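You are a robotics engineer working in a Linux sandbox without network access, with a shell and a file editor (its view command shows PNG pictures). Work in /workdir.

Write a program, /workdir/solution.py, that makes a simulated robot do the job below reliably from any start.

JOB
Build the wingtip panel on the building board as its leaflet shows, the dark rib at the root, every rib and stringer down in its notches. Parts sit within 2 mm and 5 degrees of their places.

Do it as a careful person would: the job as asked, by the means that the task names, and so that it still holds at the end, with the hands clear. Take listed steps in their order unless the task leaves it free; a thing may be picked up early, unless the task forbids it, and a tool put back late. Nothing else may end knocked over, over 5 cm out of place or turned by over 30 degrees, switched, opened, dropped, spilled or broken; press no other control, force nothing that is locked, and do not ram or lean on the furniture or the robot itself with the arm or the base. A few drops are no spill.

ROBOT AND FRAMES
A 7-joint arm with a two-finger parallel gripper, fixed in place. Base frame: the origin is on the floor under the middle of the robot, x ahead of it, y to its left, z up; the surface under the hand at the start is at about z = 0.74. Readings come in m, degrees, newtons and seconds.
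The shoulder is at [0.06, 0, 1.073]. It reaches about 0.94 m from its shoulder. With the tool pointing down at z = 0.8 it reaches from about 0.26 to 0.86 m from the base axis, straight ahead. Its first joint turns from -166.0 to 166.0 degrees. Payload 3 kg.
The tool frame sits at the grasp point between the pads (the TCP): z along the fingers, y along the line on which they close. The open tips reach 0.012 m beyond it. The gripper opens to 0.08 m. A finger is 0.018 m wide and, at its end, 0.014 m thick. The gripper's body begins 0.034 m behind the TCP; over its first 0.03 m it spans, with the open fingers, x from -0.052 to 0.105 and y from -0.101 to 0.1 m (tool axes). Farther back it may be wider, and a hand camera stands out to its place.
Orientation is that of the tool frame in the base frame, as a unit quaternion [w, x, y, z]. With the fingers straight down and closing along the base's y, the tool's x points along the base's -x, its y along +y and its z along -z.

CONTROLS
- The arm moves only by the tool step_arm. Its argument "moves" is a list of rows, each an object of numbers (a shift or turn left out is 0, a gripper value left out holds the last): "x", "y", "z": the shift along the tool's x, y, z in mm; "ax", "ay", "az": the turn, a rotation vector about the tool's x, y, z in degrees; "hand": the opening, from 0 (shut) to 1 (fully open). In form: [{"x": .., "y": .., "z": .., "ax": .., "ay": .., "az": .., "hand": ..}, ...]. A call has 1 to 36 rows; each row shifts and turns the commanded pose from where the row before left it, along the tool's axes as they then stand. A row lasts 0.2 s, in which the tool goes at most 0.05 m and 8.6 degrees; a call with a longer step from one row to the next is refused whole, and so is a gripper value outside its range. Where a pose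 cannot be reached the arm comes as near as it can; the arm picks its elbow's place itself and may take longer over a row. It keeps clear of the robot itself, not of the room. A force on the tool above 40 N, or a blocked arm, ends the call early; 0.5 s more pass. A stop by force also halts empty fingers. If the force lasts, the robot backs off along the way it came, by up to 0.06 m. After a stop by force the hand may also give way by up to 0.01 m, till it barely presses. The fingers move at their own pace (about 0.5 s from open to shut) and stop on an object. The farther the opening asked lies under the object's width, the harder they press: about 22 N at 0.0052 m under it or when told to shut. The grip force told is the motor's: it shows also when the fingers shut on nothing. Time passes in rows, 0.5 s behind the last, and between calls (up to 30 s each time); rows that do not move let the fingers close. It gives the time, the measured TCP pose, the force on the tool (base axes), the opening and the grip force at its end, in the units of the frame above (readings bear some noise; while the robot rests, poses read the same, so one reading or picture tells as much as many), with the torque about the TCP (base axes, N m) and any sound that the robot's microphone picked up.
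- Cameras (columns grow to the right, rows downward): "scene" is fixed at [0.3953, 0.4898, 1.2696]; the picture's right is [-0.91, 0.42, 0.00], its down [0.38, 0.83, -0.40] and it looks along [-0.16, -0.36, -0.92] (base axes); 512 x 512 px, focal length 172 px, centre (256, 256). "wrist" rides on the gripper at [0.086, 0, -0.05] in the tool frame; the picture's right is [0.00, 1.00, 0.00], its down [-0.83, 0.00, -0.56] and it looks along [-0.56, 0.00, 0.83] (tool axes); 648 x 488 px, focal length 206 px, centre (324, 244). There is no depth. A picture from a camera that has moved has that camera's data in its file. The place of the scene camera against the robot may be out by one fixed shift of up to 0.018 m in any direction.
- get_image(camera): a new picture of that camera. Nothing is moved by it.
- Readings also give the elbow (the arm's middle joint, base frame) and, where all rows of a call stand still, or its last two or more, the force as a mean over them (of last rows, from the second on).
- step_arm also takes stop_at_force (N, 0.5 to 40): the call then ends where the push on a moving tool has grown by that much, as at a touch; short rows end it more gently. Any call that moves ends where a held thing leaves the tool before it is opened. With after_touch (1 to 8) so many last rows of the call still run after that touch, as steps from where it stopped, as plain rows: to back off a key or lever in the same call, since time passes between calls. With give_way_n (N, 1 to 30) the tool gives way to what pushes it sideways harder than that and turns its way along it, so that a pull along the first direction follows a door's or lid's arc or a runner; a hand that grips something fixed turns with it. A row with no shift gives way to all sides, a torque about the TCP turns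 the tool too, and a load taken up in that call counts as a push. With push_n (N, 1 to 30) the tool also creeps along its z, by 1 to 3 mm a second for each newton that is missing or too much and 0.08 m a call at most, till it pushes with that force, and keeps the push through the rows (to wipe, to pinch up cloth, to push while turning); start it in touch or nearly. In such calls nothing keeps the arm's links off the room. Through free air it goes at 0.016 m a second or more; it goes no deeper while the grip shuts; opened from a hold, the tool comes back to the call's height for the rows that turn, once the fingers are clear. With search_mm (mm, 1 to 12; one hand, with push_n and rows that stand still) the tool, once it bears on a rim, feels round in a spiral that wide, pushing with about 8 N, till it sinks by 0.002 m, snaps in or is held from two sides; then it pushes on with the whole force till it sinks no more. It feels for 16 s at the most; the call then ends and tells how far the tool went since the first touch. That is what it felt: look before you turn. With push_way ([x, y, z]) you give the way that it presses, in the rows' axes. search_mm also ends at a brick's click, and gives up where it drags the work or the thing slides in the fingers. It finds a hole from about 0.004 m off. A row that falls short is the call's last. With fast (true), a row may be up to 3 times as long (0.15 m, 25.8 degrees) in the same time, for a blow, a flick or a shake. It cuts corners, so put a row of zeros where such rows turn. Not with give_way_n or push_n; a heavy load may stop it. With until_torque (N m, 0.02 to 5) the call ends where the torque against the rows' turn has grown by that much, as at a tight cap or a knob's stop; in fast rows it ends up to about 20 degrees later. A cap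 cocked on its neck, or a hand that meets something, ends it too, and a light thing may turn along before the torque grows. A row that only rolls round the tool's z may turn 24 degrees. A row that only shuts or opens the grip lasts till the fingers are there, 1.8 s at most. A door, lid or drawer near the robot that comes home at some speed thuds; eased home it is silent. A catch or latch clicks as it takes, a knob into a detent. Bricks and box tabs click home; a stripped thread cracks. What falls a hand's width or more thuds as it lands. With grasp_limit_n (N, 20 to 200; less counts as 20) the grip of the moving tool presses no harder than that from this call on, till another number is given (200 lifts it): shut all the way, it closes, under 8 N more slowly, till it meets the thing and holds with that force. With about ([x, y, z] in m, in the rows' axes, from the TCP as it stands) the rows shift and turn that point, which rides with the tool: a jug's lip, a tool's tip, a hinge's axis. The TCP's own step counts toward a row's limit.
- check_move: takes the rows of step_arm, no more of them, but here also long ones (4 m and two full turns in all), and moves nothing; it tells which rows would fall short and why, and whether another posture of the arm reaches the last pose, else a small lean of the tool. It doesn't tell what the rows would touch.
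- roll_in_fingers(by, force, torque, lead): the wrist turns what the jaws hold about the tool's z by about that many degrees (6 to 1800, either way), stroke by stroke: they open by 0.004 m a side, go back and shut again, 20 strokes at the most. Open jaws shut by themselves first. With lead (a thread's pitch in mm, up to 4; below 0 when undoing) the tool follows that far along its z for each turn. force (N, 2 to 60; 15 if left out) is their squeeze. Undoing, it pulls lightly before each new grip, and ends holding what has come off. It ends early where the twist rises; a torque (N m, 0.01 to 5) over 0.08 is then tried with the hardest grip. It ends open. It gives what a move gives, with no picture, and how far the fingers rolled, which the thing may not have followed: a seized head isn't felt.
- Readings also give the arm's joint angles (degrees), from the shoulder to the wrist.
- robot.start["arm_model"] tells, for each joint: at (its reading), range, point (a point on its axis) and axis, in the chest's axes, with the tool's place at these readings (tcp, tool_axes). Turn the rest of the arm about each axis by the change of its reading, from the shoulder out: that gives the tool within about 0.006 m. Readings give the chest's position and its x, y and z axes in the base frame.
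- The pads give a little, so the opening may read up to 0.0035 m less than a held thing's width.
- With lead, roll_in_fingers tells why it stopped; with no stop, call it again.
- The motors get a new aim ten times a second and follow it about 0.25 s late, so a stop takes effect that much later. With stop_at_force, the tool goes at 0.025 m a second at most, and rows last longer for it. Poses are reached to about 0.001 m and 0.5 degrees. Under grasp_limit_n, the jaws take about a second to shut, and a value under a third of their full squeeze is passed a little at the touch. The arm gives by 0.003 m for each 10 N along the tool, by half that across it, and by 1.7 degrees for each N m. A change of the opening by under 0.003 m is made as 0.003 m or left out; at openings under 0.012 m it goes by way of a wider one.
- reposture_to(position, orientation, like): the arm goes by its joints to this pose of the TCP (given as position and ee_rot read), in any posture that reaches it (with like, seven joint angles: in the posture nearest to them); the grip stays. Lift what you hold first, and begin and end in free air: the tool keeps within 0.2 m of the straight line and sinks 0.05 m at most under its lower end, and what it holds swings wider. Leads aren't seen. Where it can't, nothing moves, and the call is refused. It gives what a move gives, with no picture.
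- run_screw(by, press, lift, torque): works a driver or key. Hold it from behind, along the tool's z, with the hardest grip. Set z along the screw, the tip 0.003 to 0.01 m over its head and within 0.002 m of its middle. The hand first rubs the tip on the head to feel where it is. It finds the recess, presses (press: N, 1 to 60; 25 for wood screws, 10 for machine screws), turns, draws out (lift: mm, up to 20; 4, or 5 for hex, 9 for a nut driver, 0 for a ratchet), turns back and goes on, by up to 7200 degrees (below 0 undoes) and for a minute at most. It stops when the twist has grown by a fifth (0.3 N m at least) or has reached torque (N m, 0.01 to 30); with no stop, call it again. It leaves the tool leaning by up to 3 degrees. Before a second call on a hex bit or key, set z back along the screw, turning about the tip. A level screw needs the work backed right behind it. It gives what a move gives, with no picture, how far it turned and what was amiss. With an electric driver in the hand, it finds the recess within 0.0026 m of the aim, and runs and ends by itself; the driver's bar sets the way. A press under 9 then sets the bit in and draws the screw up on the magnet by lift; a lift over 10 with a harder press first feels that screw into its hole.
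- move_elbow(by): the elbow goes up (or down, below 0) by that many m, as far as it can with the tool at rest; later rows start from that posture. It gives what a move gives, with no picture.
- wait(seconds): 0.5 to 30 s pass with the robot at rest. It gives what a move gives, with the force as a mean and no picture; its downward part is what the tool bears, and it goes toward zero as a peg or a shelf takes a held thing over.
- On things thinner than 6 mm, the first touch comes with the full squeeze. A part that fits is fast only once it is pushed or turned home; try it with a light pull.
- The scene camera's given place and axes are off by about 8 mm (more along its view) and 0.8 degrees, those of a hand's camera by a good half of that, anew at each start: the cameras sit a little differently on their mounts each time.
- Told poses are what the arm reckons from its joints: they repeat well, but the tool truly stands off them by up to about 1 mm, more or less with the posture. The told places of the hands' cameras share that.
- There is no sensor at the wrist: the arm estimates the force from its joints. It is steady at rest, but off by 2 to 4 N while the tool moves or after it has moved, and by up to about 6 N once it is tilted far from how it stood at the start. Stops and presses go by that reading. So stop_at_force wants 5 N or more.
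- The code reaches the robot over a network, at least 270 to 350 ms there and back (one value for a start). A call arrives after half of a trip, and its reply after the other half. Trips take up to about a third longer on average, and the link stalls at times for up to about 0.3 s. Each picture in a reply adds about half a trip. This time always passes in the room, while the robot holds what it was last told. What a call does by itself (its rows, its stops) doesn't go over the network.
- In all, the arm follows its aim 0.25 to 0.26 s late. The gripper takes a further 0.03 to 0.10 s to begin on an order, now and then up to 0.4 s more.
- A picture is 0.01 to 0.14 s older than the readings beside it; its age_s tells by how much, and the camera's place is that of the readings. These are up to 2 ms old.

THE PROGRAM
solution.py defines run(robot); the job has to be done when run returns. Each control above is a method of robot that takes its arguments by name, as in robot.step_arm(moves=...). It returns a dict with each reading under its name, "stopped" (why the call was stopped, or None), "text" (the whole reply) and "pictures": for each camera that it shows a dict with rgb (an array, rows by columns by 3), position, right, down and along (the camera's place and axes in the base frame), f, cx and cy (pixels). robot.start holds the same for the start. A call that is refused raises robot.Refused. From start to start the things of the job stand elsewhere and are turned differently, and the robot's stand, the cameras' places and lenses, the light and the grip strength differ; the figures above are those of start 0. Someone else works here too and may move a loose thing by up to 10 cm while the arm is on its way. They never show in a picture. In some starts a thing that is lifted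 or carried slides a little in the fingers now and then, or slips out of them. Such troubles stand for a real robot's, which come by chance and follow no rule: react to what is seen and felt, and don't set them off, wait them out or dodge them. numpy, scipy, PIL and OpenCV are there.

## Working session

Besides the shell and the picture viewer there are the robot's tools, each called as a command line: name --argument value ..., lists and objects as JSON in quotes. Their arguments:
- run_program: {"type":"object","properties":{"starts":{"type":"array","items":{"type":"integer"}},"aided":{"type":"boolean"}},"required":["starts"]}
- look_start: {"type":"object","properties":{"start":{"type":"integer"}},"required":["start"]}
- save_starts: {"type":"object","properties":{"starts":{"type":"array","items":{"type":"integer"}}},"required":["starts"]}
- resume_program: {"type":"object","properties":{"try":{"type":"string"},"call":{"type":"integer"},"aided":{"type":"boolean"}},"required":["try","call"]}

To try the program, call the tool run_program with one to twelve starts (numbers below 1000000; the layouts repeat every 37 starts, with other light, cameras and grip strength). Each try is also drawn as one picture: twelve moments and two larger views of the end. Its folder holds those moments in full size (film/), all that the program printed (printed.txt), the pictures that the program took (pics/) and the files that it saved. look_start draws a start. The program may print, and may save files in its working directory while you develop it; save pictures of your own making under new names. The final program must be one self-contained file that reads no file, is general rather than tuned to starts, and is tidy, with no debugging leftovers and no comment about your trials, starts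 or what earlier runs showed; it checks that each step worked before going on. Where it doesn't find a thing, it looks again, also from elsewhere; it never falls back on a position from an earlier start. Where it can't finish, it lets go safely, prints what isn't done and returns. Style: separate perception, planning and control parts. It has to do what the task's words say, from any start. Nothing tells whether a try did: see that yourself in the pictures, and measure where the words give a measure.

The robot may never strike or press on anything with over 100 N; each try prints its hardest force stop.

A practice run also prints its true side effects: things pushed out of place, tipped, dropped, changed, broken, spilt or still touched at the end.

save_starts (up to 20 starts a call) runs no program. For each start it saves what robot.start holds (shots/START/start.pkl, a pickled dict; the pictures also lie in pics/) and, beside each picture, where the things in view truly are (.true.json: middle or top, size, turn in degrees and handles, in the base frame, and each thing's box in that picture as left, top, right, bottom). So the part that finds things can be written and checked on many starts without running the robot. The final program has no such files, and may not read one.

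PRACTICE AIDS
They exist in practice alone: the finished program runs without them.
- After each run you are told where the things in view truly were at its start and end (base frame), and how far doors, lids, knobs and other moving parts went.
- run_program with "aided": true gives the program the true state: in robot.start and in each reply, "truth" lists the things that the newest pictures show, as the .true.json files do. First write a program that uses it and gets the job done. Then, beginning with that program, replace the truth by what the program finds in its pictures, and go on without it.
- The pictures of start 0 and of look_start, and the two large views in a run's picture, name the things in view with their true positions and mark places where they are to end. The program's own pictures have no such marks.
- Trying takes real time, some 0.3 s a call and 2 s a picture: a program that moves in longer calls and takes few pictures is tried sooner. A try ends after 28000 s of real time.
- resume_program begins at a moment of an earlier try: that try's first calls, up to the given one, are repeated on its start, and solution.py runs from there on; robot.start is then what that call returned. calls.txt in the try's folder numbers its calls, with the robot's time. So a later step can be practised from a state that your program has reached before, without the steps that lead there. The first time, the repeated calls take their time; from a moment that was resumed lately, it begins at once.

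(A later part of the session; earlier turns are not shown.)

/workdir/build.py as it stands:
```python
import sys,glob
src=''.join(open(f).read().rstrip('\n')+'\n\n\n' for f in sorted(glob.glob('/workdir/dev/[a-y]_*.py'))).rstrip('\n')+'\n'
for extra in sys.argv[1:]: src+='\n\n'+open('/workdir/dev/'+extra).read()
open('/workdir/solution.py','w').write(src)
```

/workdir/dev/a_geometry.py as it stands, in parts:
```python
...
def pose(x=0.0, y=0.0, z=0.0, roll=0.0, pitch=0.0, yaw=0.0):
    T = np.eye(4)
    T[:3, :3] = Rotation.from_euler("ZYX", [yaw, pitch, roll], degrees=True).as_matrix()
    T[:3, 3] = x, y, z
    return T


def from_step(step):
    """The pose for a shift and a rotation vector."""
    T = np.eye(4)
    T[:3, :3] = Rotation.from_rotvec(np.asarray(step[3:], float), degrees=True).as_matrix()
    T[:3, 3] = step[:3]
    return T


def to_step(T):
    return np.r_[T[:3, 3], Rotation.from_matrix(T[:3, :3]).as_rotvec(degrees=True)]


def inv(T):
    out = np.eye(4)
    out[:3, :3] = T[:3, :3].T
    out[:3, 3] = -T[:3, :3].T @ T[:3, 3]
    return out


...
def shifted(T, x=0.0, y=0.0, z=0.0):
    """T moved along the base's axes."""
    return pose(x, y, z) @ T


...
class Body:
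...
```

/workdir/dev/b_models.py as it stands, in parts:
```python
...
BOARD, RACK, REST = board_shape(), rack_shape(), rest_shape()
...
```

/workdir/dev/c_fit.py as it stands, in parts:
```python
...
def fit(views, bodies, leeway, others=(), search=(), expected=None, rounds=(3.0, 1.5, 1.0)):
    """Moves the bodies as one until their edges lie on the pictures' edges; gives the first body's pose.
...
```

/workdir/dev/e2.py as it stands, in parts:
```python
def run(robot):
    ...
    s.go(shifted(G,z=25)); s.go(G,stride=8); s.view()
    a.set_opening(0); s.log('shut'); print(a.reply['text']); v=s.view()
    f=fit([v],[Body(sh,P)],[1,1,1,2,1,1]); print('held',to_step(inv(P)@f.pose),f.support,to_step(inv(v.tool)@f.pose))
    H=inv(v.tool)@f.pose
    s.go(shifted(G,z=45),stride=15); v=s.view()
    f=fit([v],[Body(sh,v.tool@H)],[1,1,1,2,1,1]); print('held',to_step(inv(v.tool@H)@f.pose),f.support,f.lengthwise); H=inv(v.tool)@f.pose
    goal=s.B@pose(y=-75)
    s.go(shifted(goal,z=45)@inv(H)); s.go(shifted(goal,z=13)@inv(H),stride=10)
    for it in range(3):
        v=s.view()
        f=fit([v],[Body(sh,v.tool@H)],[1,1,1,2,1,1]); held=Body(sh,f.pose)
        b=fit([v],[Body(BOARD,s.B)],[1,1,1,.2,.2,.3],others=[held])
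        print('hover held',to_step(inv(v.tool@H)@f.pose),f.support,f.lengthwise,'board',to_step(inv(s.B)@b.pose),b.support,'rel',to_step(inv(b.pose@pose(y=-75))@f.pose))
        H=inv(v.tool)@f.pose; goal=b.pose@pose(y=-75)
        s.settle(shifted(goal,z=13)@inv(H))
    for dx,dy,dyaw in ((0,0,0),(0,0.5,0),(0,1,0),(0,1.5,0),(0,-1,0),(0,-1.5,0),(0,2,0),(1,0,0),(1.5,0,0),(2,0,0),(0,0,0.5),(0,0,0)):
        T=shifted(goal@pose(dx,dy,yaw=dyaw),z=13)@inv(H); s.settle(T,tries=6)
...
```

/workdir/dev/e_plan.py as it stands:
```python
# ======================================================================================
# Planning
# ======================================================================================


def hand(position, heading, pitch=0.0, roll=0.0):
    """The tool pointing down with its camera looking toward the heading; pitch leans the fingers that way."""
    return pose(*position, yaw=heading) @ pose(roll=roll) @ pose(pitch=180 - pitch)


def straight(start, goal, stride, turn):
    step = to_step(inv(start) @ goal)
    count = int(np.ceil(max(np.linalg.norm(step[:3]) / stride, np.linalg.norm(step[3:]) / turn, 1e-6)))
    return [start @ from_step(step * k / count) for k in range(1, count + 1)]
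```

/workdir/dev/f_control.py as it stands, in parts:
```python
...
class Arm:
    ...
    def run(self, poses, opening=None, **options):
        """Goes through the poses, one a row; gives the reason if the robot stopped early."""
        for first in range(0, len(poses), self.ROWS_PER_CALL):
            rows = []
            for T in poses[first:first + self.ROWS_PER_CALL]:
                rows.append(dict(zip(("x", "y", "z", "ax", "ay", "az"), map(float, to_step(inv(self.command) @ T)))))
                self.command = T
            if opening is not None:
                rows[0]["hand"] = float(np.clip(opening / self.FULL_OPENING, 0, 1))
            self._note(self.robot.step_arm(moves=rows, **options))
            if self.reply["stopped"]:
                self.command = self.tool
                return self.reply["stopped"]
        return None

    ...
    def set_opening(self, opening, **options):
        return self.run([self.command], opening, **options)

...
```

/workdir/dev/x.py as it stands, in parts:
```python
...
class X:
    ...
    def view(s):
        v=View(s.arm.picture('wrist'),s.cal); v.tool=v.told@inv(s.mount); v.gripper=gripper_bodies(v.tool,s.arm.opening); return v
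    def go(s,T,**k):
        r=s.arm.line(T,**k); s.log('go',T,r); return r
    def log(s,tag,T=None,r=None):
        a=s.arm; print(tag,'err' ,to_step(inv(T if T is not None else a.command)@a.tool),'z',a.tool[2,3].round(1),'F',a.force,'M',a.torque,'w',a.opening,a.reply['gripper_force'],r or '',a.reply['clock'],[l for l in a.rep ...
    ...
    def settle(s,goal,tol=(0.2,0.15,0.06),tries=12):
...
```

run_program --starts '[1]' --aided true

```text
start 1: the program ran to its end; ended at 220 s after 175 calls; force stops 0; side effects: none; picture: runs/009_start1/film.png
truly, at the start (base frame, m): building board middle [0.363, 0.396, 0.752], turned -39.0 degrees; leading edge strip middle [0.536, 0.181, 0.763], turned 56.0 degrees; trailing edge strip middle [0.573, 0.156, 0.759], turned 56.0 degrees; slotted spar middle [0.743, 0.109, 0.751], turned -138.0 degrees; dark root rib middle [0.124, 0.639, 0.763], turned -76.0 degrees; wing rib middle [0.108, 0.705, 0.763], turned -76.0 degrees; wing rib middle [0.1, 0.738, 0.763], turned -76.0 degrees; wing rib middle [0.116, 0.672, 0.763], turned -76.0 degrees; wing rib middle [0.132, 0.606, 0.763], turned -76.0 degrees; wing rib middle [0.14, 0.573, 0.763], turned -76.0 degrees; square stringer middle [0.607, 0.134, 0.757], turned 56.0 degrees; square stringer middle [0.634, 0.116, 0.757], turned 56.0 degrees; leaflet middle [0.553, 0.594, 0.873], turned -45.0 degrees; rib holder middle [0.12, 0.655, 0.747], turned -76.0 degrees
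truly, at the end (base frame, m): building board middle [0.363, 0.396, 0.752], turned -39.0 degrees; leading edge strip middle [0.536, 0.181, 0.763], turned 56.0 degrees; trailing edge strip middle [0.315, 0.339, 0.766], turned -39.0 degrees; slotted spar middle [0.743, 0.109, 0.751], turned -138.0 degrees; dark root rib middle [0.124, 0.639, 0.763], turned -76.0 degrees; wing rib middle [0.108, 0.705, 0.763], turned -76.0 degrees; wing rib middle [0.1, 0.738, 0.763], turned -76.0 degrees; wing rib middle [0.116, 0.672, 0.763], turned -76.0 degrees; wing rib middle [0.132, 0.606, 0.763], turned -76.0 degrees; wing rib middle [0.14, 0.573, 0.763], turned -76.0 degrees; square stringer middle [0.607, 0.134, 0.757], turned 56.0 degrees; square stringer middle [0.634, 0.116, 0.757], turned 56.0 degrees; leaflet middle [0.553, 0.594, 0.873], turned -45.0 degrees; strip rest middle [0.598, 0.14, 0.751], turned 56.0 degrees; rib holder middle [0.12, 0.655, 0.747], turned -76.0 degrees
.51 -0.53  0.64 -0.37  0.01 -0.35]
   settle 5 [ 0.86  0.07  0.49 -0.25 -0.02 -0.1 ]
TRY 2 0 0
go err [ 0.9  -0.02 -0.12 -0.06  0.16 -0.11] z 770.1 F [ 1.8 -1.2  1.3] M [ 0.2   0.23 -0.04] w 21.0 23.1  189.4 
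   held [ 0.02  0.01  0.04  0.13 -0.95 -0.1 ] 0.9093076039920347 rel [ 0.38 -0.45  2.03  0.18 -0.73  0.03]
go err [ 0.31 -0.28  0.14 -0.06  0.16 -0.11] z 780.9 F [ 2.2 -1.9  0.2] M [ 0.29  0.41 -0.19] w 21.0 22.9  191.7 
   held [ 0.01  0.01  0.05  0.08 -0.67 -0.14] 0.9303212996541279
   settle 0 [ 0.46 -0.01  0.06  0.18  0.01  0.03]
   settle 1 [0.24 0.03 0.07 0.18 0.01 0.03]
   settle 2 [0.52 0.22 0.24 0.18 0.01 0.03]
   settle 3 [-0.17 -0.01  0.19  0.18  0.01  0.03]
TRY 0 0 0.5
go err [-0.58  0.46 -6.52  0.18  0.01  0.03] z 776.5 F [-0.3 -1.5  3.4] M [-0.18 -0.01  0.14] w 21.0 22.6 stopped in row 6: the force on the tool changed by as much as was asked; the commanded pose now lies on the row's line, as far along as the tool got 199.0 
   held [ 0.01 -0.02  0.05  0.01 -0.11 -0.11] 0.901826730184323 rel [-0.49 -0.07  7.99 -0.05 -0.1   0.33]
go err [ 0.71 -0.68  0.57 -0.36  0.2  -0.07] z 780.4 F [ 1.6 -1.   1.2] M [-0.03  0.19  0.09] w 21.0 23.2  201.0 
   held [ 0.02 -0.02  0.02  0.01 -0.12 -0.1 ] 0.9289137487897253
   settle 0 [ 0.7  -0.69  0.55 -0.39  0.06 -0.46]
   settle 1 [ 0.72 -0.83  0.56 -0.39  0.06 -0.46]
   settle 2 [ 0.76 -1.1   0.77 -0.38  0.07  0.01]
   settle 3 [ 0.55 -1.05  0.88 -0.38  0.07  0.01]
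   settle 4 [ 0.8  -1.2   0.07 -0.38  0.07  0.01]
   settle 5 [ 0.44 -1.17  0.09 -0.38  0.07  0.01]
TRY 0 0 0
go err [ 0.11 -0.24 -2.45 -0.41  0.33  0.01] z 772.4 F [ 0.7 -2.2  7.1] M [-0.07  0.2   0.05] w 21.0 22.5  212.4 
   held [-0.02 -0.01 -0.04 -0.08  1.14  0.07] 0.8862949464084572 rel [-1.19 -0.5   4.07  0.33  1.43  0.14]
go err [ 0.78 -0.27  0.22 -0.38  0.07  0.01] z 780.7 F [ 0.6 -0.6  0.8] M [-0.02  0.06 -0.13] w 21.0 23.6  214.4 
   held [-0.03 -0.   -0.04 -0.02  1.22  0.18] 0.9199126180785144
go err [ 0.29 -0.78 -4.04 -0.27  0.03 -0.1 ] z 773.0 F [ 1.  -1.1  0.2] M [0.08 0.14 0.16] w 21.0 23.2 stopped in row 6: the force on the tool changed by as much as was asked; the commanded pose now lies on the row's line, as far along as the tool got 217.1 
open err [-0.01  0.14  0.09 -0.11  0.04  0.  ] z 772.9 F [ 0.8 -1.5  0.6] M [0.06 0.13 0.09] w 32.0 0.0  218.3 
go err [-0.06 -0.21  0.57 -0.05 -0.04 -0.1 ] z 840.4 F [ 1.9 -1.3  1.2] M [-0.01  0.35 -0.08] w 32.0 0.0  219.7 
placed [-0.03 -1.26  3.1  -2.67  1.2   0.32] 0.8294954435877925
```

```bash
cd /workdir && cut -c1-230 runs/009_start1/printed.txt | grep -v 'settle [0-4] ' | head -120; ls runs/009_start1/pics | grep png | tr '\n' ' '
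```

```text
go err [-0.01 -0.15 -0.37  0.21  0.1   0.01] z 935.0 F [ 1.7 -0.9  0.6] M [-0.14  0.31 -0.15] w 80.0 0.1  2.7 
board [-4.08  4.56  0.38  0.3   0.24  0.38] 0.8396862696709272
go err [ 0.07  0.3  -0.57  0.07 -0.15 -0.08] z 905.2 F [ 1.9 -0.5  2. ] M [0.13 0.3  0.  ] w 80.0 0.0  7.3 
board [ 1.96  3.04  0.71  0.27 -0.33  0.38] 0.899488568760463
go err [ 0.42 -0.08 -0.52 -0.06 -0.11  0.01] z 848.7 F [ 1.6 -1.   0.6] M [-0.01  0.42 -0.01] w 80.0 0.2  12.0 
board [-3.81  3.92 -0.8   0.24  0.39  0.26] 0.9003179565124795
go err [-0.07 -0.78 -1.07  0.11 -0.04 -0.23] z 905.7 F [ 2.  -1.3  0.6] M [-0.04  0.38 -0.03] w 80.0 0.1  17.0 
board [-5.41 -1.52  0.44 -0.35  0.18  0.38] 0.8883819386023456
cal [-0.83 -2.24 -1.56  0.28 -0.39  0.06] board [-1.74  0.72  0.14 -0.01 -0.01  0.12] 0.25676202000370313
go err [-0.02 -0.23  0.23 -0.05 -0.15 -0.31] z 872.4 F [ 1.4 -0.5 -0.6] M [-0.1   0.18 -0.2 ] w 40.0 0.1  21.6 
go err [-0.47 -0.16 -0.5  -0.05 -0.15 -0.31] z 804.5 F [ 1.6 -1.2  1.4] M [ 0.13  0.22 -0.01] w 40.0 0.1  23.8 
part [ 1.24  1.32  0.9  -0.65  0.2   0.46] 0.9083878637199335
go err [-0.32  0.46 -0.3  -0.05 -0.16  0.15] z 792.2 F [ 1.7 -1.2  0.5] M [0.15 0.3  0.06] w 40.0 0.1  25.5 
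go err [-0.76 -0.2  -0.1  -0.05 -0.16  0.15] z 767.0 F [ 1.1 -1.2  1.7] M [-0.03  0.24 -0.1 ] w 40.0 0.0  27.3 
shut err [-0.71 -0.12 -0.2  -0.05 -0.16  0.15] z 767.1 F [ 1.1 -1.9  1.8] M [ 0.07  0.24 -0.12] w 21.0 22.5  29.0 
clock: 29.0
position: [0.573, 0.1584, 0.7671]
ee_rot: [0.001, -0.472, 0.882, 0.001]
contact_force: [1.1, -1.9, 1.8]
mean force: [1.2, -1.72, 1.72]
ft_torque: [0.07, 0.24, -0.12]
grip_width: 0.021
gripper_force: 22.5
joint angles: [21.2, 30.9, -3.4, 127.9, 5.2, 21.1, -43.0]
elbow: [0.279, 0.08, 1.3019]
joints allow a turn about the tool's z of: [200.0, -210.0]
chest position: [-0.0, -0.0001, 1.0729]
chest axes: [[1.0, 0.0, 0.0], [0.0, 1.0, 0.0], [0.0, 0.0, 1.0]]
held [ 0.19  0.84 -0.17 -0.88 -0.35 -0.  ] 0.9584514401249712 [  1.77   0.69  11.78   0.25 179.95   2.33]
go err [-0.77  0.52 -0.   -0.05 -0.16  0.15] z 811.9 F [ 1.1 -2.1 -0.5] M [ 0.24  0.32 -0.11] w 21.0 22.4  31.1 
held [-0.04  0.09 -0.09  0.55  0.12  0.02] 0.9560105919669418 0.9017003893276747
go err [ 0.38  0.11  0.01  0.24 -0.14 -0.27] z 813.0 F [ 2.7 -1.1  1.9] M [0.1  0.31 0.04] w 21.0 23.7  35.5 
go err [ 0.23  0.24 -0.29  0.24 -0.14 -0.16] z 781.3 F [ 1.2 -1.4 -0.1] M [ 0.28  0.12 -0.15] w 21.0 22.9  37.3 
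hover held [ 0.06 -0.04 -0.17  0.64 -0.1  -0.03] 0.909634588131451 0.7274010607159815 board [-0.17 -0.06  0.38  0.07 -0.03 -0.03] 0.9143409486653189 rel [-0.71 -0.36 12.72  0.41 -0.14  0.17]
   settle 5 [-0.13  0.48 -0.04  0.11 -0.   -0.05]
   settle 6 [ 0.33  0.11 -0.34  0.11 -0.   -0.05]
   settle 7 [ 0.42 -0.1  -0.14  0.11 -0.   -0.05]
   settle 8 [ 0.51  0.48  0.16  0.11 -0.   -0.05]
   settle 9 [-0.18  0.26 -0.04  0.11 -0.   -0.05]
   settle 10 [-0.18  0.26 -0.14  0.11 -0.   -0.05]
   settle 11 [-0.09  0.06  0.16  0.11 -0.   -0.05]
hover held [ 0.01  0.02  0.    0.15 -0.02  0.  ] 0.9238942767197815 0.7693808491872842 board [ 0.03 -0.07  0.3   0.08 -0.06 -0.04] 0.922553964175851 rel [-0.77 -0.3  12.58  0.16  0.02  0.08]
   settle 5 [-0.13  0.11 -0.42 -0.14  0.05 -0.06]
   settle 6 [-0.27  0.09 -0.32 -0.14  0.05 -0.17]
   settle 7 [ 0.41  0.31 -0.22 -0.03  0.01 -0.06]
   settle 8 [ 0.2   0.35 -0.22 -0.14  0.05 -0.28]
   settle 9 [ 0.24  0.57 -0.32 -0.14  0.04  0.09]
   settle 10 [ 0.02 -0.02 -0.22 -0.14  0.05 -0.28]
   settle 11 [ 0.09  0.06 -0.22 -0.14  0.04  0.19]
hover held [-0.02  0.02 -0.03  0.24  0.08  0.  ] 0.9228912729197067 0.8022208180655283 board [-0.12  0.01  0.19  0.06 -0.04 -0.03] 0.92129901466658 rel [-0.79 -0.3  12.82  0.5   0.09  0.4 ]
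TRY 0 0 0
go err [-0.49  0.03 -1.97  0.04 -0.05 -0.06] z 772.3 F [ 1.2 -1.5  0.2] M [-0.15  0.25  0.04] w 21.0 23.0 stopped in row 7: the force on the tool changed by as much as was asked; the commanded pose now lies on the row's line, as f
   held [-0.11  0.12  0.05  1.25  1.03  0.04] 0.9343336278460842 rel [-0.34 -0.34  3.91  1.29  0.89  0.07]
go err [ 0.15  0.03  0.42 -0.   -0.16 -0.06] z 780.9 F [ 0.9 -1.  -0.3] M [-0.06  0.18  0.13] w 21.0 23.2  77.6 
   held [-0.06  0.06  0.04  0.84  0.96  0.03] 0.9292152443185547
   settle 5 [ 0.43  0.09 -0.38 -0.05 -0.08  0.06]
TRY 0 0.5 0
go err [-0.32  0.12 -2.47 -0.08  0.17  0.06] z 772.8 F [ 2.6 -1.5  0.8] M [0.09 0.53 0.04] w 21.0 22.9 stopped in row 7: the force on the tool changed by as much as was asked; the commanded pose now lies on the row's line, as far 
   held [-0.06  0.06  0.13  0.45  1.2   0.02] 0.9270035948840163 rel [-0.95  0.49  4.19  0.6   1.31 -0.06]
go err [ 0.05 -0.23  0.33 -0.05 -0.08  0.06] z 781.0 F [ 1.1 -1.1  0.6] M [ 0.14  0.15 -0.18] w 21.0 22.9  91.1 
   held [-0.06  0.03  0.19  0.33  1.13  0.01] 0.919025374517856
   settle 5 [-0.36  0.35  0.68 -0.04 -0.05  0.04]
TRY 0 1 0
go err [ 0.    0.2  -6.44 -0.04 -0.05  0.04] z 776.6 F [ 0.6 -1.9  1.8] M [ 0.17  0.02 -0.05] w 21.0 23.0 stopped in row 5: the force on the tool changed by as much as was asked; the commanded pose now lies on the row's line, as f
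   held [-0.06  0.06 -0.03  0.52  0.08 -0.02] 0.9282172006224876 rel [-1.    0.82  8.05  0.6   0.04 -0.09]
go err [-0.71 -0.84 -0.38 -0.04 -0.05  0.04] z 781.6 F [ 1.4 -1.3  0.3] M [ 0.17  0.28 -0.27] w 21.0 23.4  104.0 
   held [-0.01  0.02 -0.04  0.34  0.01 -0.03] 0.9305900317825014
   settle 5 [ 0.02 -0.03  0.01  0.13  0.03 -0.18]
TRY 0 1.5 0
go err [ 0.13 -0.24 -6.59  0.14  0.03 -0.03] z 776.8 F [ 0.8 -2.4  3.1] M [-0.06  0.12 -0.09] w 21.0 22.8 stopped in row 5: the force on the tool changed by as much as was asked; the commanded pose now lies on the row's line, as f
   held [-0.04  0.05  0.05  0.37 -0.02 -0.04] 0.9359382600422196 rel [-0.72  0.83  8.34  0.31 -0.06 -0.02]
go err [-0.17 -0.26 -0.07  0.13  0.03 -0.18] z 781.3 F [ 0.8 -1.2 -0.3] M [ 0.01  0.13 -0.08] w 21.0 23.3  116.8 
   held [ 0.    0.05  0.03  0.38 -0.03 -0.04] 0.8924187595282934
   settle 5 [-0.68 -0.67  0.64 -0.24 -0.    0.02]
TRY 0 -1 0
go err [-0.21 -0.77 -6.99 -0.24 -0.    0.02] z 777.2 F [ 1.2 -0.6  0.9] M [0.06 0.26 0.08] w 21.0 23.3 stopped in row 4: the force on the tool changed by as much as was asked; the commanded pose now lies on the row's line, as far 
   held [-0.01 -0.01  0.06 -0.18 -0.03  0.03] 0.9260499863320899 rel [-0.74 -2.33  8.68  0.05 -0.09  0.04]
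go err [-0.04 -0.19  0.3  -0.24 -0.    0.02] z 780.9 F [ 1.1 -0.5 -0.3] M [ 0.06  0.15 -0.02] w 21.0 23.3  129.6 
   held [-0.03  0.01  0.06 -0.06  0.    0.04] 0.9313778122198002
   settle 5 [-0.46  0.57  0.22 -0.18 -0.   -0.02]
TRY 0 -1.5 0
go err [-0.09  1.54 -2.32  0.07  0.03 -0.02] z 772.4 F [0.  0.3 6.2] M [-0.02 -0.03 -0.03] w 21.0 23.1  140.9 
   held [-0.06  0.    0.1   0.05  1.25  0.01] 0.8755707980666183 rel [-0.62 -0.59  3.77  0.04  1.32  0.04]
go err [-0.09  0.24 -0.38  0.14 -0.12 -0.17] z 781.5 F [ 1.7 -0.7  0.7] M [ 0.1   0.21 -0.12] w 21.0 23.4  143.0 
   held [-0.08  0.01  0.04  0.4   1.87  0.25] 0.9111435453281501
   settle 5 [-0.11  0.35  0.33  0.11  0.03 -0.05]
TRY 0 2 0
go err [-0.47  0.08 -6.85  0.11  0.04  0.06] z 777.0 F [ 1.3 -0.9  1.5] M [0.14 0.27 0.09] w 21.0 23.3 stopped in row 4: the force on the tool changed by as much as was asked; the commanded pose now lies on the row's line, as far 
   held [-0.01  0.03  0.07  0.32 -0.09 -0.17] 0.9214948528223449 rel [-0.9   1.87  8.67  0.23 -0.08 -0.18]
go err [ 0.51  0.18 -0.21  0.11  0.03 -0.05] z 781.3 F [ 1.4 -2.3  1. ] M [ 0.33  0.35 -0.07] w 21.0 23.0  155.8 
   held [-0.01  0.03  0.07  0.36 -0.09 -0.18] 0.8953355983447643
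TRY 1 0 0
go err [ 0.32  0.15 -0.36 -0.25 -0.05  0.05] z 770.4 F [ 1.5 -1.3  1.1] M [0.28 0.14 0.14] w 21.0 23.4  163.3 
   held [-0.01  0.02 -0.01  0.13  0.14 -0.05] 0.935333750050663 rel [ 0.14 -0.09  1.98  0.44  0.11 -0.04]
go err [-0.33  0.29 -0.32 -0.25 -0.05  0.05] z 781.4 F [ 1.1 -0.5 -0.3] M [-0.13  0.13 -0.16] w 21.0 22.9  165.4 
   held [ 0.02  0.02 -0.    0.07  0.1  -0.02] 0.9397626167363589
   settle 5 [-0.23  0.04 -0.62  0.11 -0.1   0.06]
TRY 1.5 0 0
go err [-0.73 -0.03 -6.4   0.11 -0.1   0.06] z 776.5 F [ 0.3 -1.4  0.1] M [0.2  0.24 0.15] w 21.0 23.0 stopped in row 5: the force on the tool changed by as much as was asked; the commanded pose now lies on the row's line, as far 
   held [-0.01 -0.02  0.01 -0.05 -0.04 -0.09] 0.9207489815678672 rel [ 0.99 -0.31  7.95 -0.14 -0.18 -0.17]
go err [ 0.05  0.03  0.27  0.11 -0.1   0.06] z 780.8 F [ 1.  -1.   0.9] M [ 0.11  0.18 -0.06] w 21.0 23.6  178.1 
   held [ 0.   -0.01  0.02 -0.07 -0.07 -0.08] 0.9334755767930932
   settle 5 [ 0.86  0.07  0.49 -0.25 -0.02 -0.1 ]
TRY 2 0 0
go err [ 0.9  -0.02 -0.12 -0.06  0.16 -0.11] z 770.1 F [ 1.8 -1.2  1.3] M [ 0.2   0.23 -0.04] w 21.0 23.1  189.4 
   held [ 0.02  0.01  0.04  0.13 -0.95 -0.1 ] 0.9093076039920347 rel [ 0.38 -0.45  2.03  0.18 -0.73  0.03]
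go err [ 0.31 -0.28  0.14 -0.06  0.16 -0.11] z 780.9 F [ 2.2 -1.9  0.2] M [ 0.29  0.41 -0.19] w 21.0 22.9  191.7 
   held [ 0.01  0.01  0.05  0.08 -0.67 -0.14] 0.9303212996541279
TRY 0 0 0.5
go err [-0.58  0.46 -6.52  0.18  0.01  0.03] z 776.5 F [-0.3 -1.5  3.4] M [-0.18 -0.01  0.14] w 21.0 22.6 stopped in row 6: the force on the tool changed by as much as was asked; the commanded pose now lies on the row's line, as f
   held [ 0.01 -0.02  0.05  0.01 -0.11 -0.11] 0.901826730184323 rel [-0.49 -0.07  7.99 -0.05 -0.1   0.33]
go err [ 0.71 -0.68  0.57 -0.36  0.2  -0.07] z 780.4 F [ 1.6 -1.   1.2] M [-0.03  0.19  0.09] w 21.0 23.2  201.0 
   held [ 0.02 -0.02  0.02  0.01 -0.12 -0.1 ] 0.9289137487897253
   settle 5 [ 0.44 -1.17  0.09 -0.38  0.07  0.01]
TRY 0 0 0
go err [ 0.11 -0.24 -2.45 -0.41  0.33  0.01] z 772.4 F [ 0.7 -2.2  7.1] M [-0.07  0.2   0.05] w 21.0 22.5  212.4 
   held [-0.02 -0.01 -0.04 -0.08  1.14  0.07] 0.8862949464084572 rel [-1.19 -0.5   4.07  0.33  1.43  0.14]
go err [ 0.78 -0.27  0.22 -0.38  0.07  0.01] z 780.7 F [ 0.6 -0.6  0.8] M [-0.02  0.06 -0.13] w 21.0 23.6  214.4 
   held [-0.03 -0.   -0.04 -0.02  1.22  0.18] 0.9199126180785144
go err [ 0.29 -0.78 -4.04 -0.27  0.03 -0.1 ] z 773.0 F [ 1.  -1.1  0.2] M [0.08 0.14 0.16] w 21.0 23.2 stopped in row 6: the force on the tool changed by as much as was asked; the commanded pose now lies on the row's line, as far 
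000_scene.png 000_wrist.png 002_wrist.png 005_wrist.png 007_wrist.png 010_wrist.png 013_wrist.png 016_wrist.png 019_wrist.png 022_wrist.png 024_wrist.png 028_wrist.png 043_wrist.png 060_wrist.png 067_wrist.png 069_wrist.png 080_wrist.png 082_wrist.png 093_wrist.png 095_wrist.png 106_wrist.png 109_wrist.png 119_wrist.png 121_wrist.png 132_wrist.png 134_wrist.png 144_wrist.png 147_wrist.png 153_wrist.png 156_wrist.png 166_wrist.png 168_wrist.png 178_wrist.png 180_wrist.png 187_wrist.png 189_wrist.png 199_wrist.png 201_wrist.png 206_wrist.png 
```

```bash
cd /workdir && python3 - <<'E'
s=open('dev/f_control.py').read()
s=s.replace('''            if self.reply["stopped"]:
                self.command = self.tool
''','''            if self.reply["stopped"]:
                self.command = nearest_on(path, self.tool)
''').replace('''            rows = []
            for T in poses[first:first + self.ROWS_PER_CALL]:
                rows.append(dict(zip(("x", "y", "z", "ax", "ay", "az"), map(float, to_step(inv(self.command) @ T)))))
                self.command = T
''','''            path = [self.command] + poses[first:first + self.ROWS_PER_CALL]
            rows = [dict(zip(("x", "y", "z", "ax", "ay", "az"), map(float, to_step(inv(a) @ b))))
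                    for a, b in zip(path, path[1:])]
            self.command = path[-1]
''')
open('dev/f_control.py','w').write(s)
open('dev/e_plan.py','a').write('''
def nearest_on(path, T):
    """The pose on a path of poses that is nearest to T."""
    steps = [(a, to_step(inv(a) @ b), to_step(inv(a) @ T)) for a, b in zip(path, path[1:])]
    poses = [a @ from_step(step * np.clip(step @ way / (step @ step + 1e-9), 0, 1)) for a, step, way in steps]
    return min(poses, key=lambda P: np.linalg.norm(to_step(inv(P) @ T)))

''')
s=open('dev/x.py').read()
s=s.replace("v.tool=v.told@inv(s.mount);","v.tool=v.told@inv(s.mount); v.dt=to_step(inv(s.arm.tool)@v.tool); v.tool[:3,3]=s.arm.tool[:3,3];")
s+='''    def held(s,sh,H,tag='held',goal=None):
        v=s.view(); f=fit([v],[Body(sh,v.tool@H)],[1,1,1,2,2,1])
        print('  ',tag,to_step(inv(v.tool@H)@f.pose),round(f.support,2),round(f.lengthwise,2),'dt',v.dt,'' if goal is None else ('rel',to_step(inv(goal)@f.pose)))
        return inv(v.tool)@f.pose,v,f
    def dither(s,T,depth,lead=2.5):
        a=s.arm; seat=T[2,3]-depth; stuck=0; centre=T.copy(); phase=0
        for k in range(30):
            z0=a.tool[2,3]; z=max(seat-2,z0-lead); C=shifted(centre,z=z-centre[2,3])
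            rows=[C]
            if stuck:
                r=min(0.4+0.3*stuck,1.6)
                rows+=[C@pose(r*np.cos(t),r*np.sin(t)) for t in phase+np.arange(6)*np.pi/3]+[C]; phase+=1
            a.run(rows); s.log(f'   d{k} stuck{stuck} left {a.tool[2,3]-seat:.1f}')
            if a.tool[2,3]<seat+0.7: return True
            stuck=0 if a.tool[2,3]<z0-1.3 else stuck+1
            if stuck>5: return False
'''
open('dev/x.py','w').write(s)
s=open('dev/e2.py').read()
s=s[:s.index("    for it in range(3):")]+'''    def aim():
        nonlocal H,goal
        H,v,f=s.held(sh,H)
        b=fit([v],[Body(BOARD,s.B)],[1,1,1,.2,.2,.3],others=[Body(sh,f.pose)]); goal=b.pose@pose(y=-75)
        print('   board',to_step(inv(s.B)@b.pose),'rel',to_step(inv(goal)@f.pose))
    aim()
    for mode in ('search','dither'):
      for dx,dy,dyaw in ((0,0,0),(0,0.9,0),(-0.9,0,0),(0.7,-0.7,0.2),(0,0,0.4),(-1,1,-0.2)):
        T=shifted(goal@pose(dx,dy,yaw=dyaw),z=12)@inv(H); s.settle(T,tol=(.3,.3,.12),tries=4); aim()
        print('TRY',mode,dx,dy,dyaw)
        if mode=='search':
            r=a.run([T],push_n=8,search_mm=2); s.log('search',r=r); print([l for l in a.reply['text'].split('\\n') if l.split(':')[0] not in ('clock','position','ee_rot','contact_force','ft_torque','grip_width','gripper_force','joint angles','elbow','chest position','chest axes')])
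            a.command=a.tool
        else: print(s.dither(T,12))
        H,v,f=s.held(sh,H,goal=goal)
        s.go(shifted(a.command,z=T[2,3]-a.command[2,3]),stride=4); aim()
    T=shifted(goal,z=12)@inv(H); s.settle(T,tol=(.3,.3,.12),tries=4); s.dither(T,12)
    C=a.command
    for k in (1,2,3,4):
        s.go(C@pose(x=k)); aim()
    s.go(C)
    a.set_opening(32); s.log('open'); s.go(shifted(T,z=60)); v=s.view()
    f=fit([v],[Body(sh,goal)],[1,1,1,2,1,1]); print('placed',to_step(inv(goal)@f.pose),f.support)
'''
open('dev/e2.py','w').write(s)
E
python3 build.py x.py e2.py && python3 -c "import solution"
```

```text
(no output)
```

run_program --starts '[1]' --aided true

```text
start 1: the program ran to its end; ended at 342 s after 213 calls; force stops 1, the hardest at 40 N; side effects: none; picture: runs/010_start1/film.png
truly, at the start (base frame, m): building board middle [0.363, 0.396, 0.752], turned -39.0 degrees; leading edge strip middle [0.536, 0.181, 0.763], turned 56.0 degrees; trailing edge strip middle [0.573, 0.156, 0.759], turned 56.0 degrees; slotted spar middle [0.743, 0.109, 0.751], turned -138.0 degrees; dark root rib middle [0.124, 0.639, 0.763], turned -76.0 degrees; wing rib middle [0.108, 0.705, 0.763], turned -76.0 degrees; wing rib middle [0.1, 0.738, 0.763], turned -76.0 degrees; wing rib middle [0.116, 0.672, 0.763], turned -76.0 degrees; wing rib middle [0.132, 0.606, 0.763], turned -76.0 degrees; wing rib middle [0.14, 0.573, 0.763], turned -76.0 degrees; square stringer middle [0.607, 0.134, 0.757], turned 56.0 degrees; square stringer middle [0.634, 0.116, 0.757], turned 56.0 degrees; leaflet middle [0.553, 0.594, 0.873], turned -45.0 degrees; rib holder middle [0.12, 0.655, 0.747], turned -76.0 degrees
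truly, at the end (base frame, m): building board middle [0.363, 0.396, 0.752], turned -39.0 degrees; leading edge strip middle [0.536, 0.181, 0.763], turned 56.0 degrees; trailing edge strip middle [0.316, 0.339, 0.761], turned -39.0 degrees; slotted spar middle [0.743, 0.109, 0.751], turned -138.0 degrees; dark root rib middle [0.124, 0.639, 0.763], turned -76.0 degrees; wing rib middle [0.108, 0.705, 0.763], turned -76.0 degrees; wing rib middle [0.1, 0.738, 0.763], turned -76.0 degrees; wing rib middle [0.116, 0.672, 0.763], turned -76.0 degrees; wing rib middle [0.132, 0.606, 0.763], turned -76.0 degrees; wing rib middle [0.14, 0.573, 0.763], turned -76.0 degrees; square stringer middle [0.607, 0.134, 0.757], turned 56.0 degrees; square stringer middle [0.634, 0.116, 0.757], turned 56.0 degrees; leaflet middle [0.553, 0.594, 0.873], turned -45.0 degrees; strip rest middle [0.598, 0.14, 0.751], turned 56.0 degrees; rib holder middle [0.12, 0.655, 0.747], turned -76.0 degrees
 stuck0 left 2.8 err [-0.22  0.03 -0.39  0.19 -0.05  0.01] z 769.6 F [ 1.7 -0.3  2.9] M [0.02 0.04 0.02] w 21.0 23.1  316.8 
   d4 stuck0 left 2.5 err [-0.23  0.02 -2.2   0.12  0.1   0.11] z 769.3 F [ 0.9 -1.4  6.2] M [0.11 0.01 0.06] w 21.0 22.6  317.9 
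   d5 stuck1 left 2.4 err [-0.24  0.01 -2.39 -0.02  0.03  0.12] z 769.2 F [ 0.9 -1.5  7.3] M [0.07 0.02 0.04] w 21.0 22.7  320.3 
   d6 stuck2 left 2.3 err [-0.37 -0.14 -2.38 -0.02  0.03  0.12] z 769.1 F [ 0.  -2.7  8.5] M [0.17 0.04 0.03] w 21.0 23.3  322.7 
   d7 stuck3 left 2.3 err [-0.25  0.01 -2.49 -0.02  0.03  0.16] z 769.1 F [ 0.2 -3.2  8.6] M [0.21 0.02 0.02] w 21.0 23.0  325.1 
   d8 stuck4 left 2.3 err [-0.25  0.01 -2.49 -0.02  0.03  0.16] z 769.1 F [ 0.7 -1.7 10.2] M [0.03 0.25 0.01] w 21.0 22.9  327.5 
   d9 stuck5 left 2.3 err [-0.25  0.01 -2.49 -0.02  0.03  0.16] z 769.1 F [ 0.8 -2.2  9.6] M [ 0.    0.03 -0.01] w 21.0 23.2  329.9 
go err [-1.25  0.01 -2.49 -0.13  0.07  0.16] z 769.1 F [ 3.  -2.9  9.4] M [0.09 0.09 0.09] w 21.0 23.1  331.1 
   held [-0.32  0.25  0.27 -0.    0.27  0.22] 0.93 0.85 dt [ 0.91 -0.24  0.19 -0.05 -0.04  0.02] 
   board [ 0.09  0.07  0.13  0.03 -0.05 -0.01] rel [-0.37  0.26  2.42  0.2   0.3   0.05]
go err [-2.25  0.01 -2.49 -0.13  0.07  0.16] z 769.1 F [ 5.6 -4.   9.2] M [0.12 0.1  0.14] w 21.0 23.5  332.9 
   held [ 0.01 -0.01  0.05  0.01  0.01  0.02] 0.93 0.84 dt [ 0.89 -0.25  0.17 -0.08 -0.06  0.05] 
   board [ 0.12  0.06  0.16  0.04 -0.05 -0.01] rel [-0.39  0.27  2.46  0.24  0.29  0.04]
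go err [-3.25  0.01 -2.49 -0.06 -0.08  0.16] z 769.1 F [ 4.6 -6.4 10.2] M [0.09 0.03 0.12] w 21.0 22.8  334.6 
   held [ 0.04  0.05  0.04 -0.1  -0.03  0.01] 0.93 0.84 dt [ 0.86 -0.19  0.14 -0.07  0.07  0.05] 
   board [ 0.16  0.1   0.19  0.03 -0.05 -0.01] rel [-0.38  0.26  2.46  0.06  0.25  0.05]
go err [-4.17 -0.05 -2.5  -0.06 -0.08  0.27] z 769.1 F [ 7.6 -6.9  9.8] M [0.1  0.08 0.13] w 21.0 22.9  336.4 
   held [-0.06  0.1  -0.11  0.18  0.06  0.06] 0.93 0.87 dt [ 0.91 -0.14  0.2  -0.11  0.05 -0.02] 
   board [ 0.06  0.11  0.11  0.03 -0.06 -0.02] rel [-0.41  0.29  2.43  0.28  0.29  0.08]
go err [-0.25  0.01 -2.49 -0.06 -0.08  0.16] z 769.1 F [ 0.3 -2.4  9.6] M [0.02 0.   0.02] w 21.0 23.2  338.1 
open err [-0.26 -0.16 -3.09 -0.13  0.07  0.16] z 769.7 F [1.2 0.5 1.7] M [-0.07  0.17  0.01] w 32.0 0.1  339.8 
go err [ 0.18 -0.12  0.02  0.27 -0.19  0.15] z 838.8 F [ 0.3 -0.2  1.4] M [ 0.01  0.26 -0.06] w 32.0 0.1  341.2 
placed [-0.34  0.22 -0.19  0.72 -0.09  0.04] 0.9172493104653244
```

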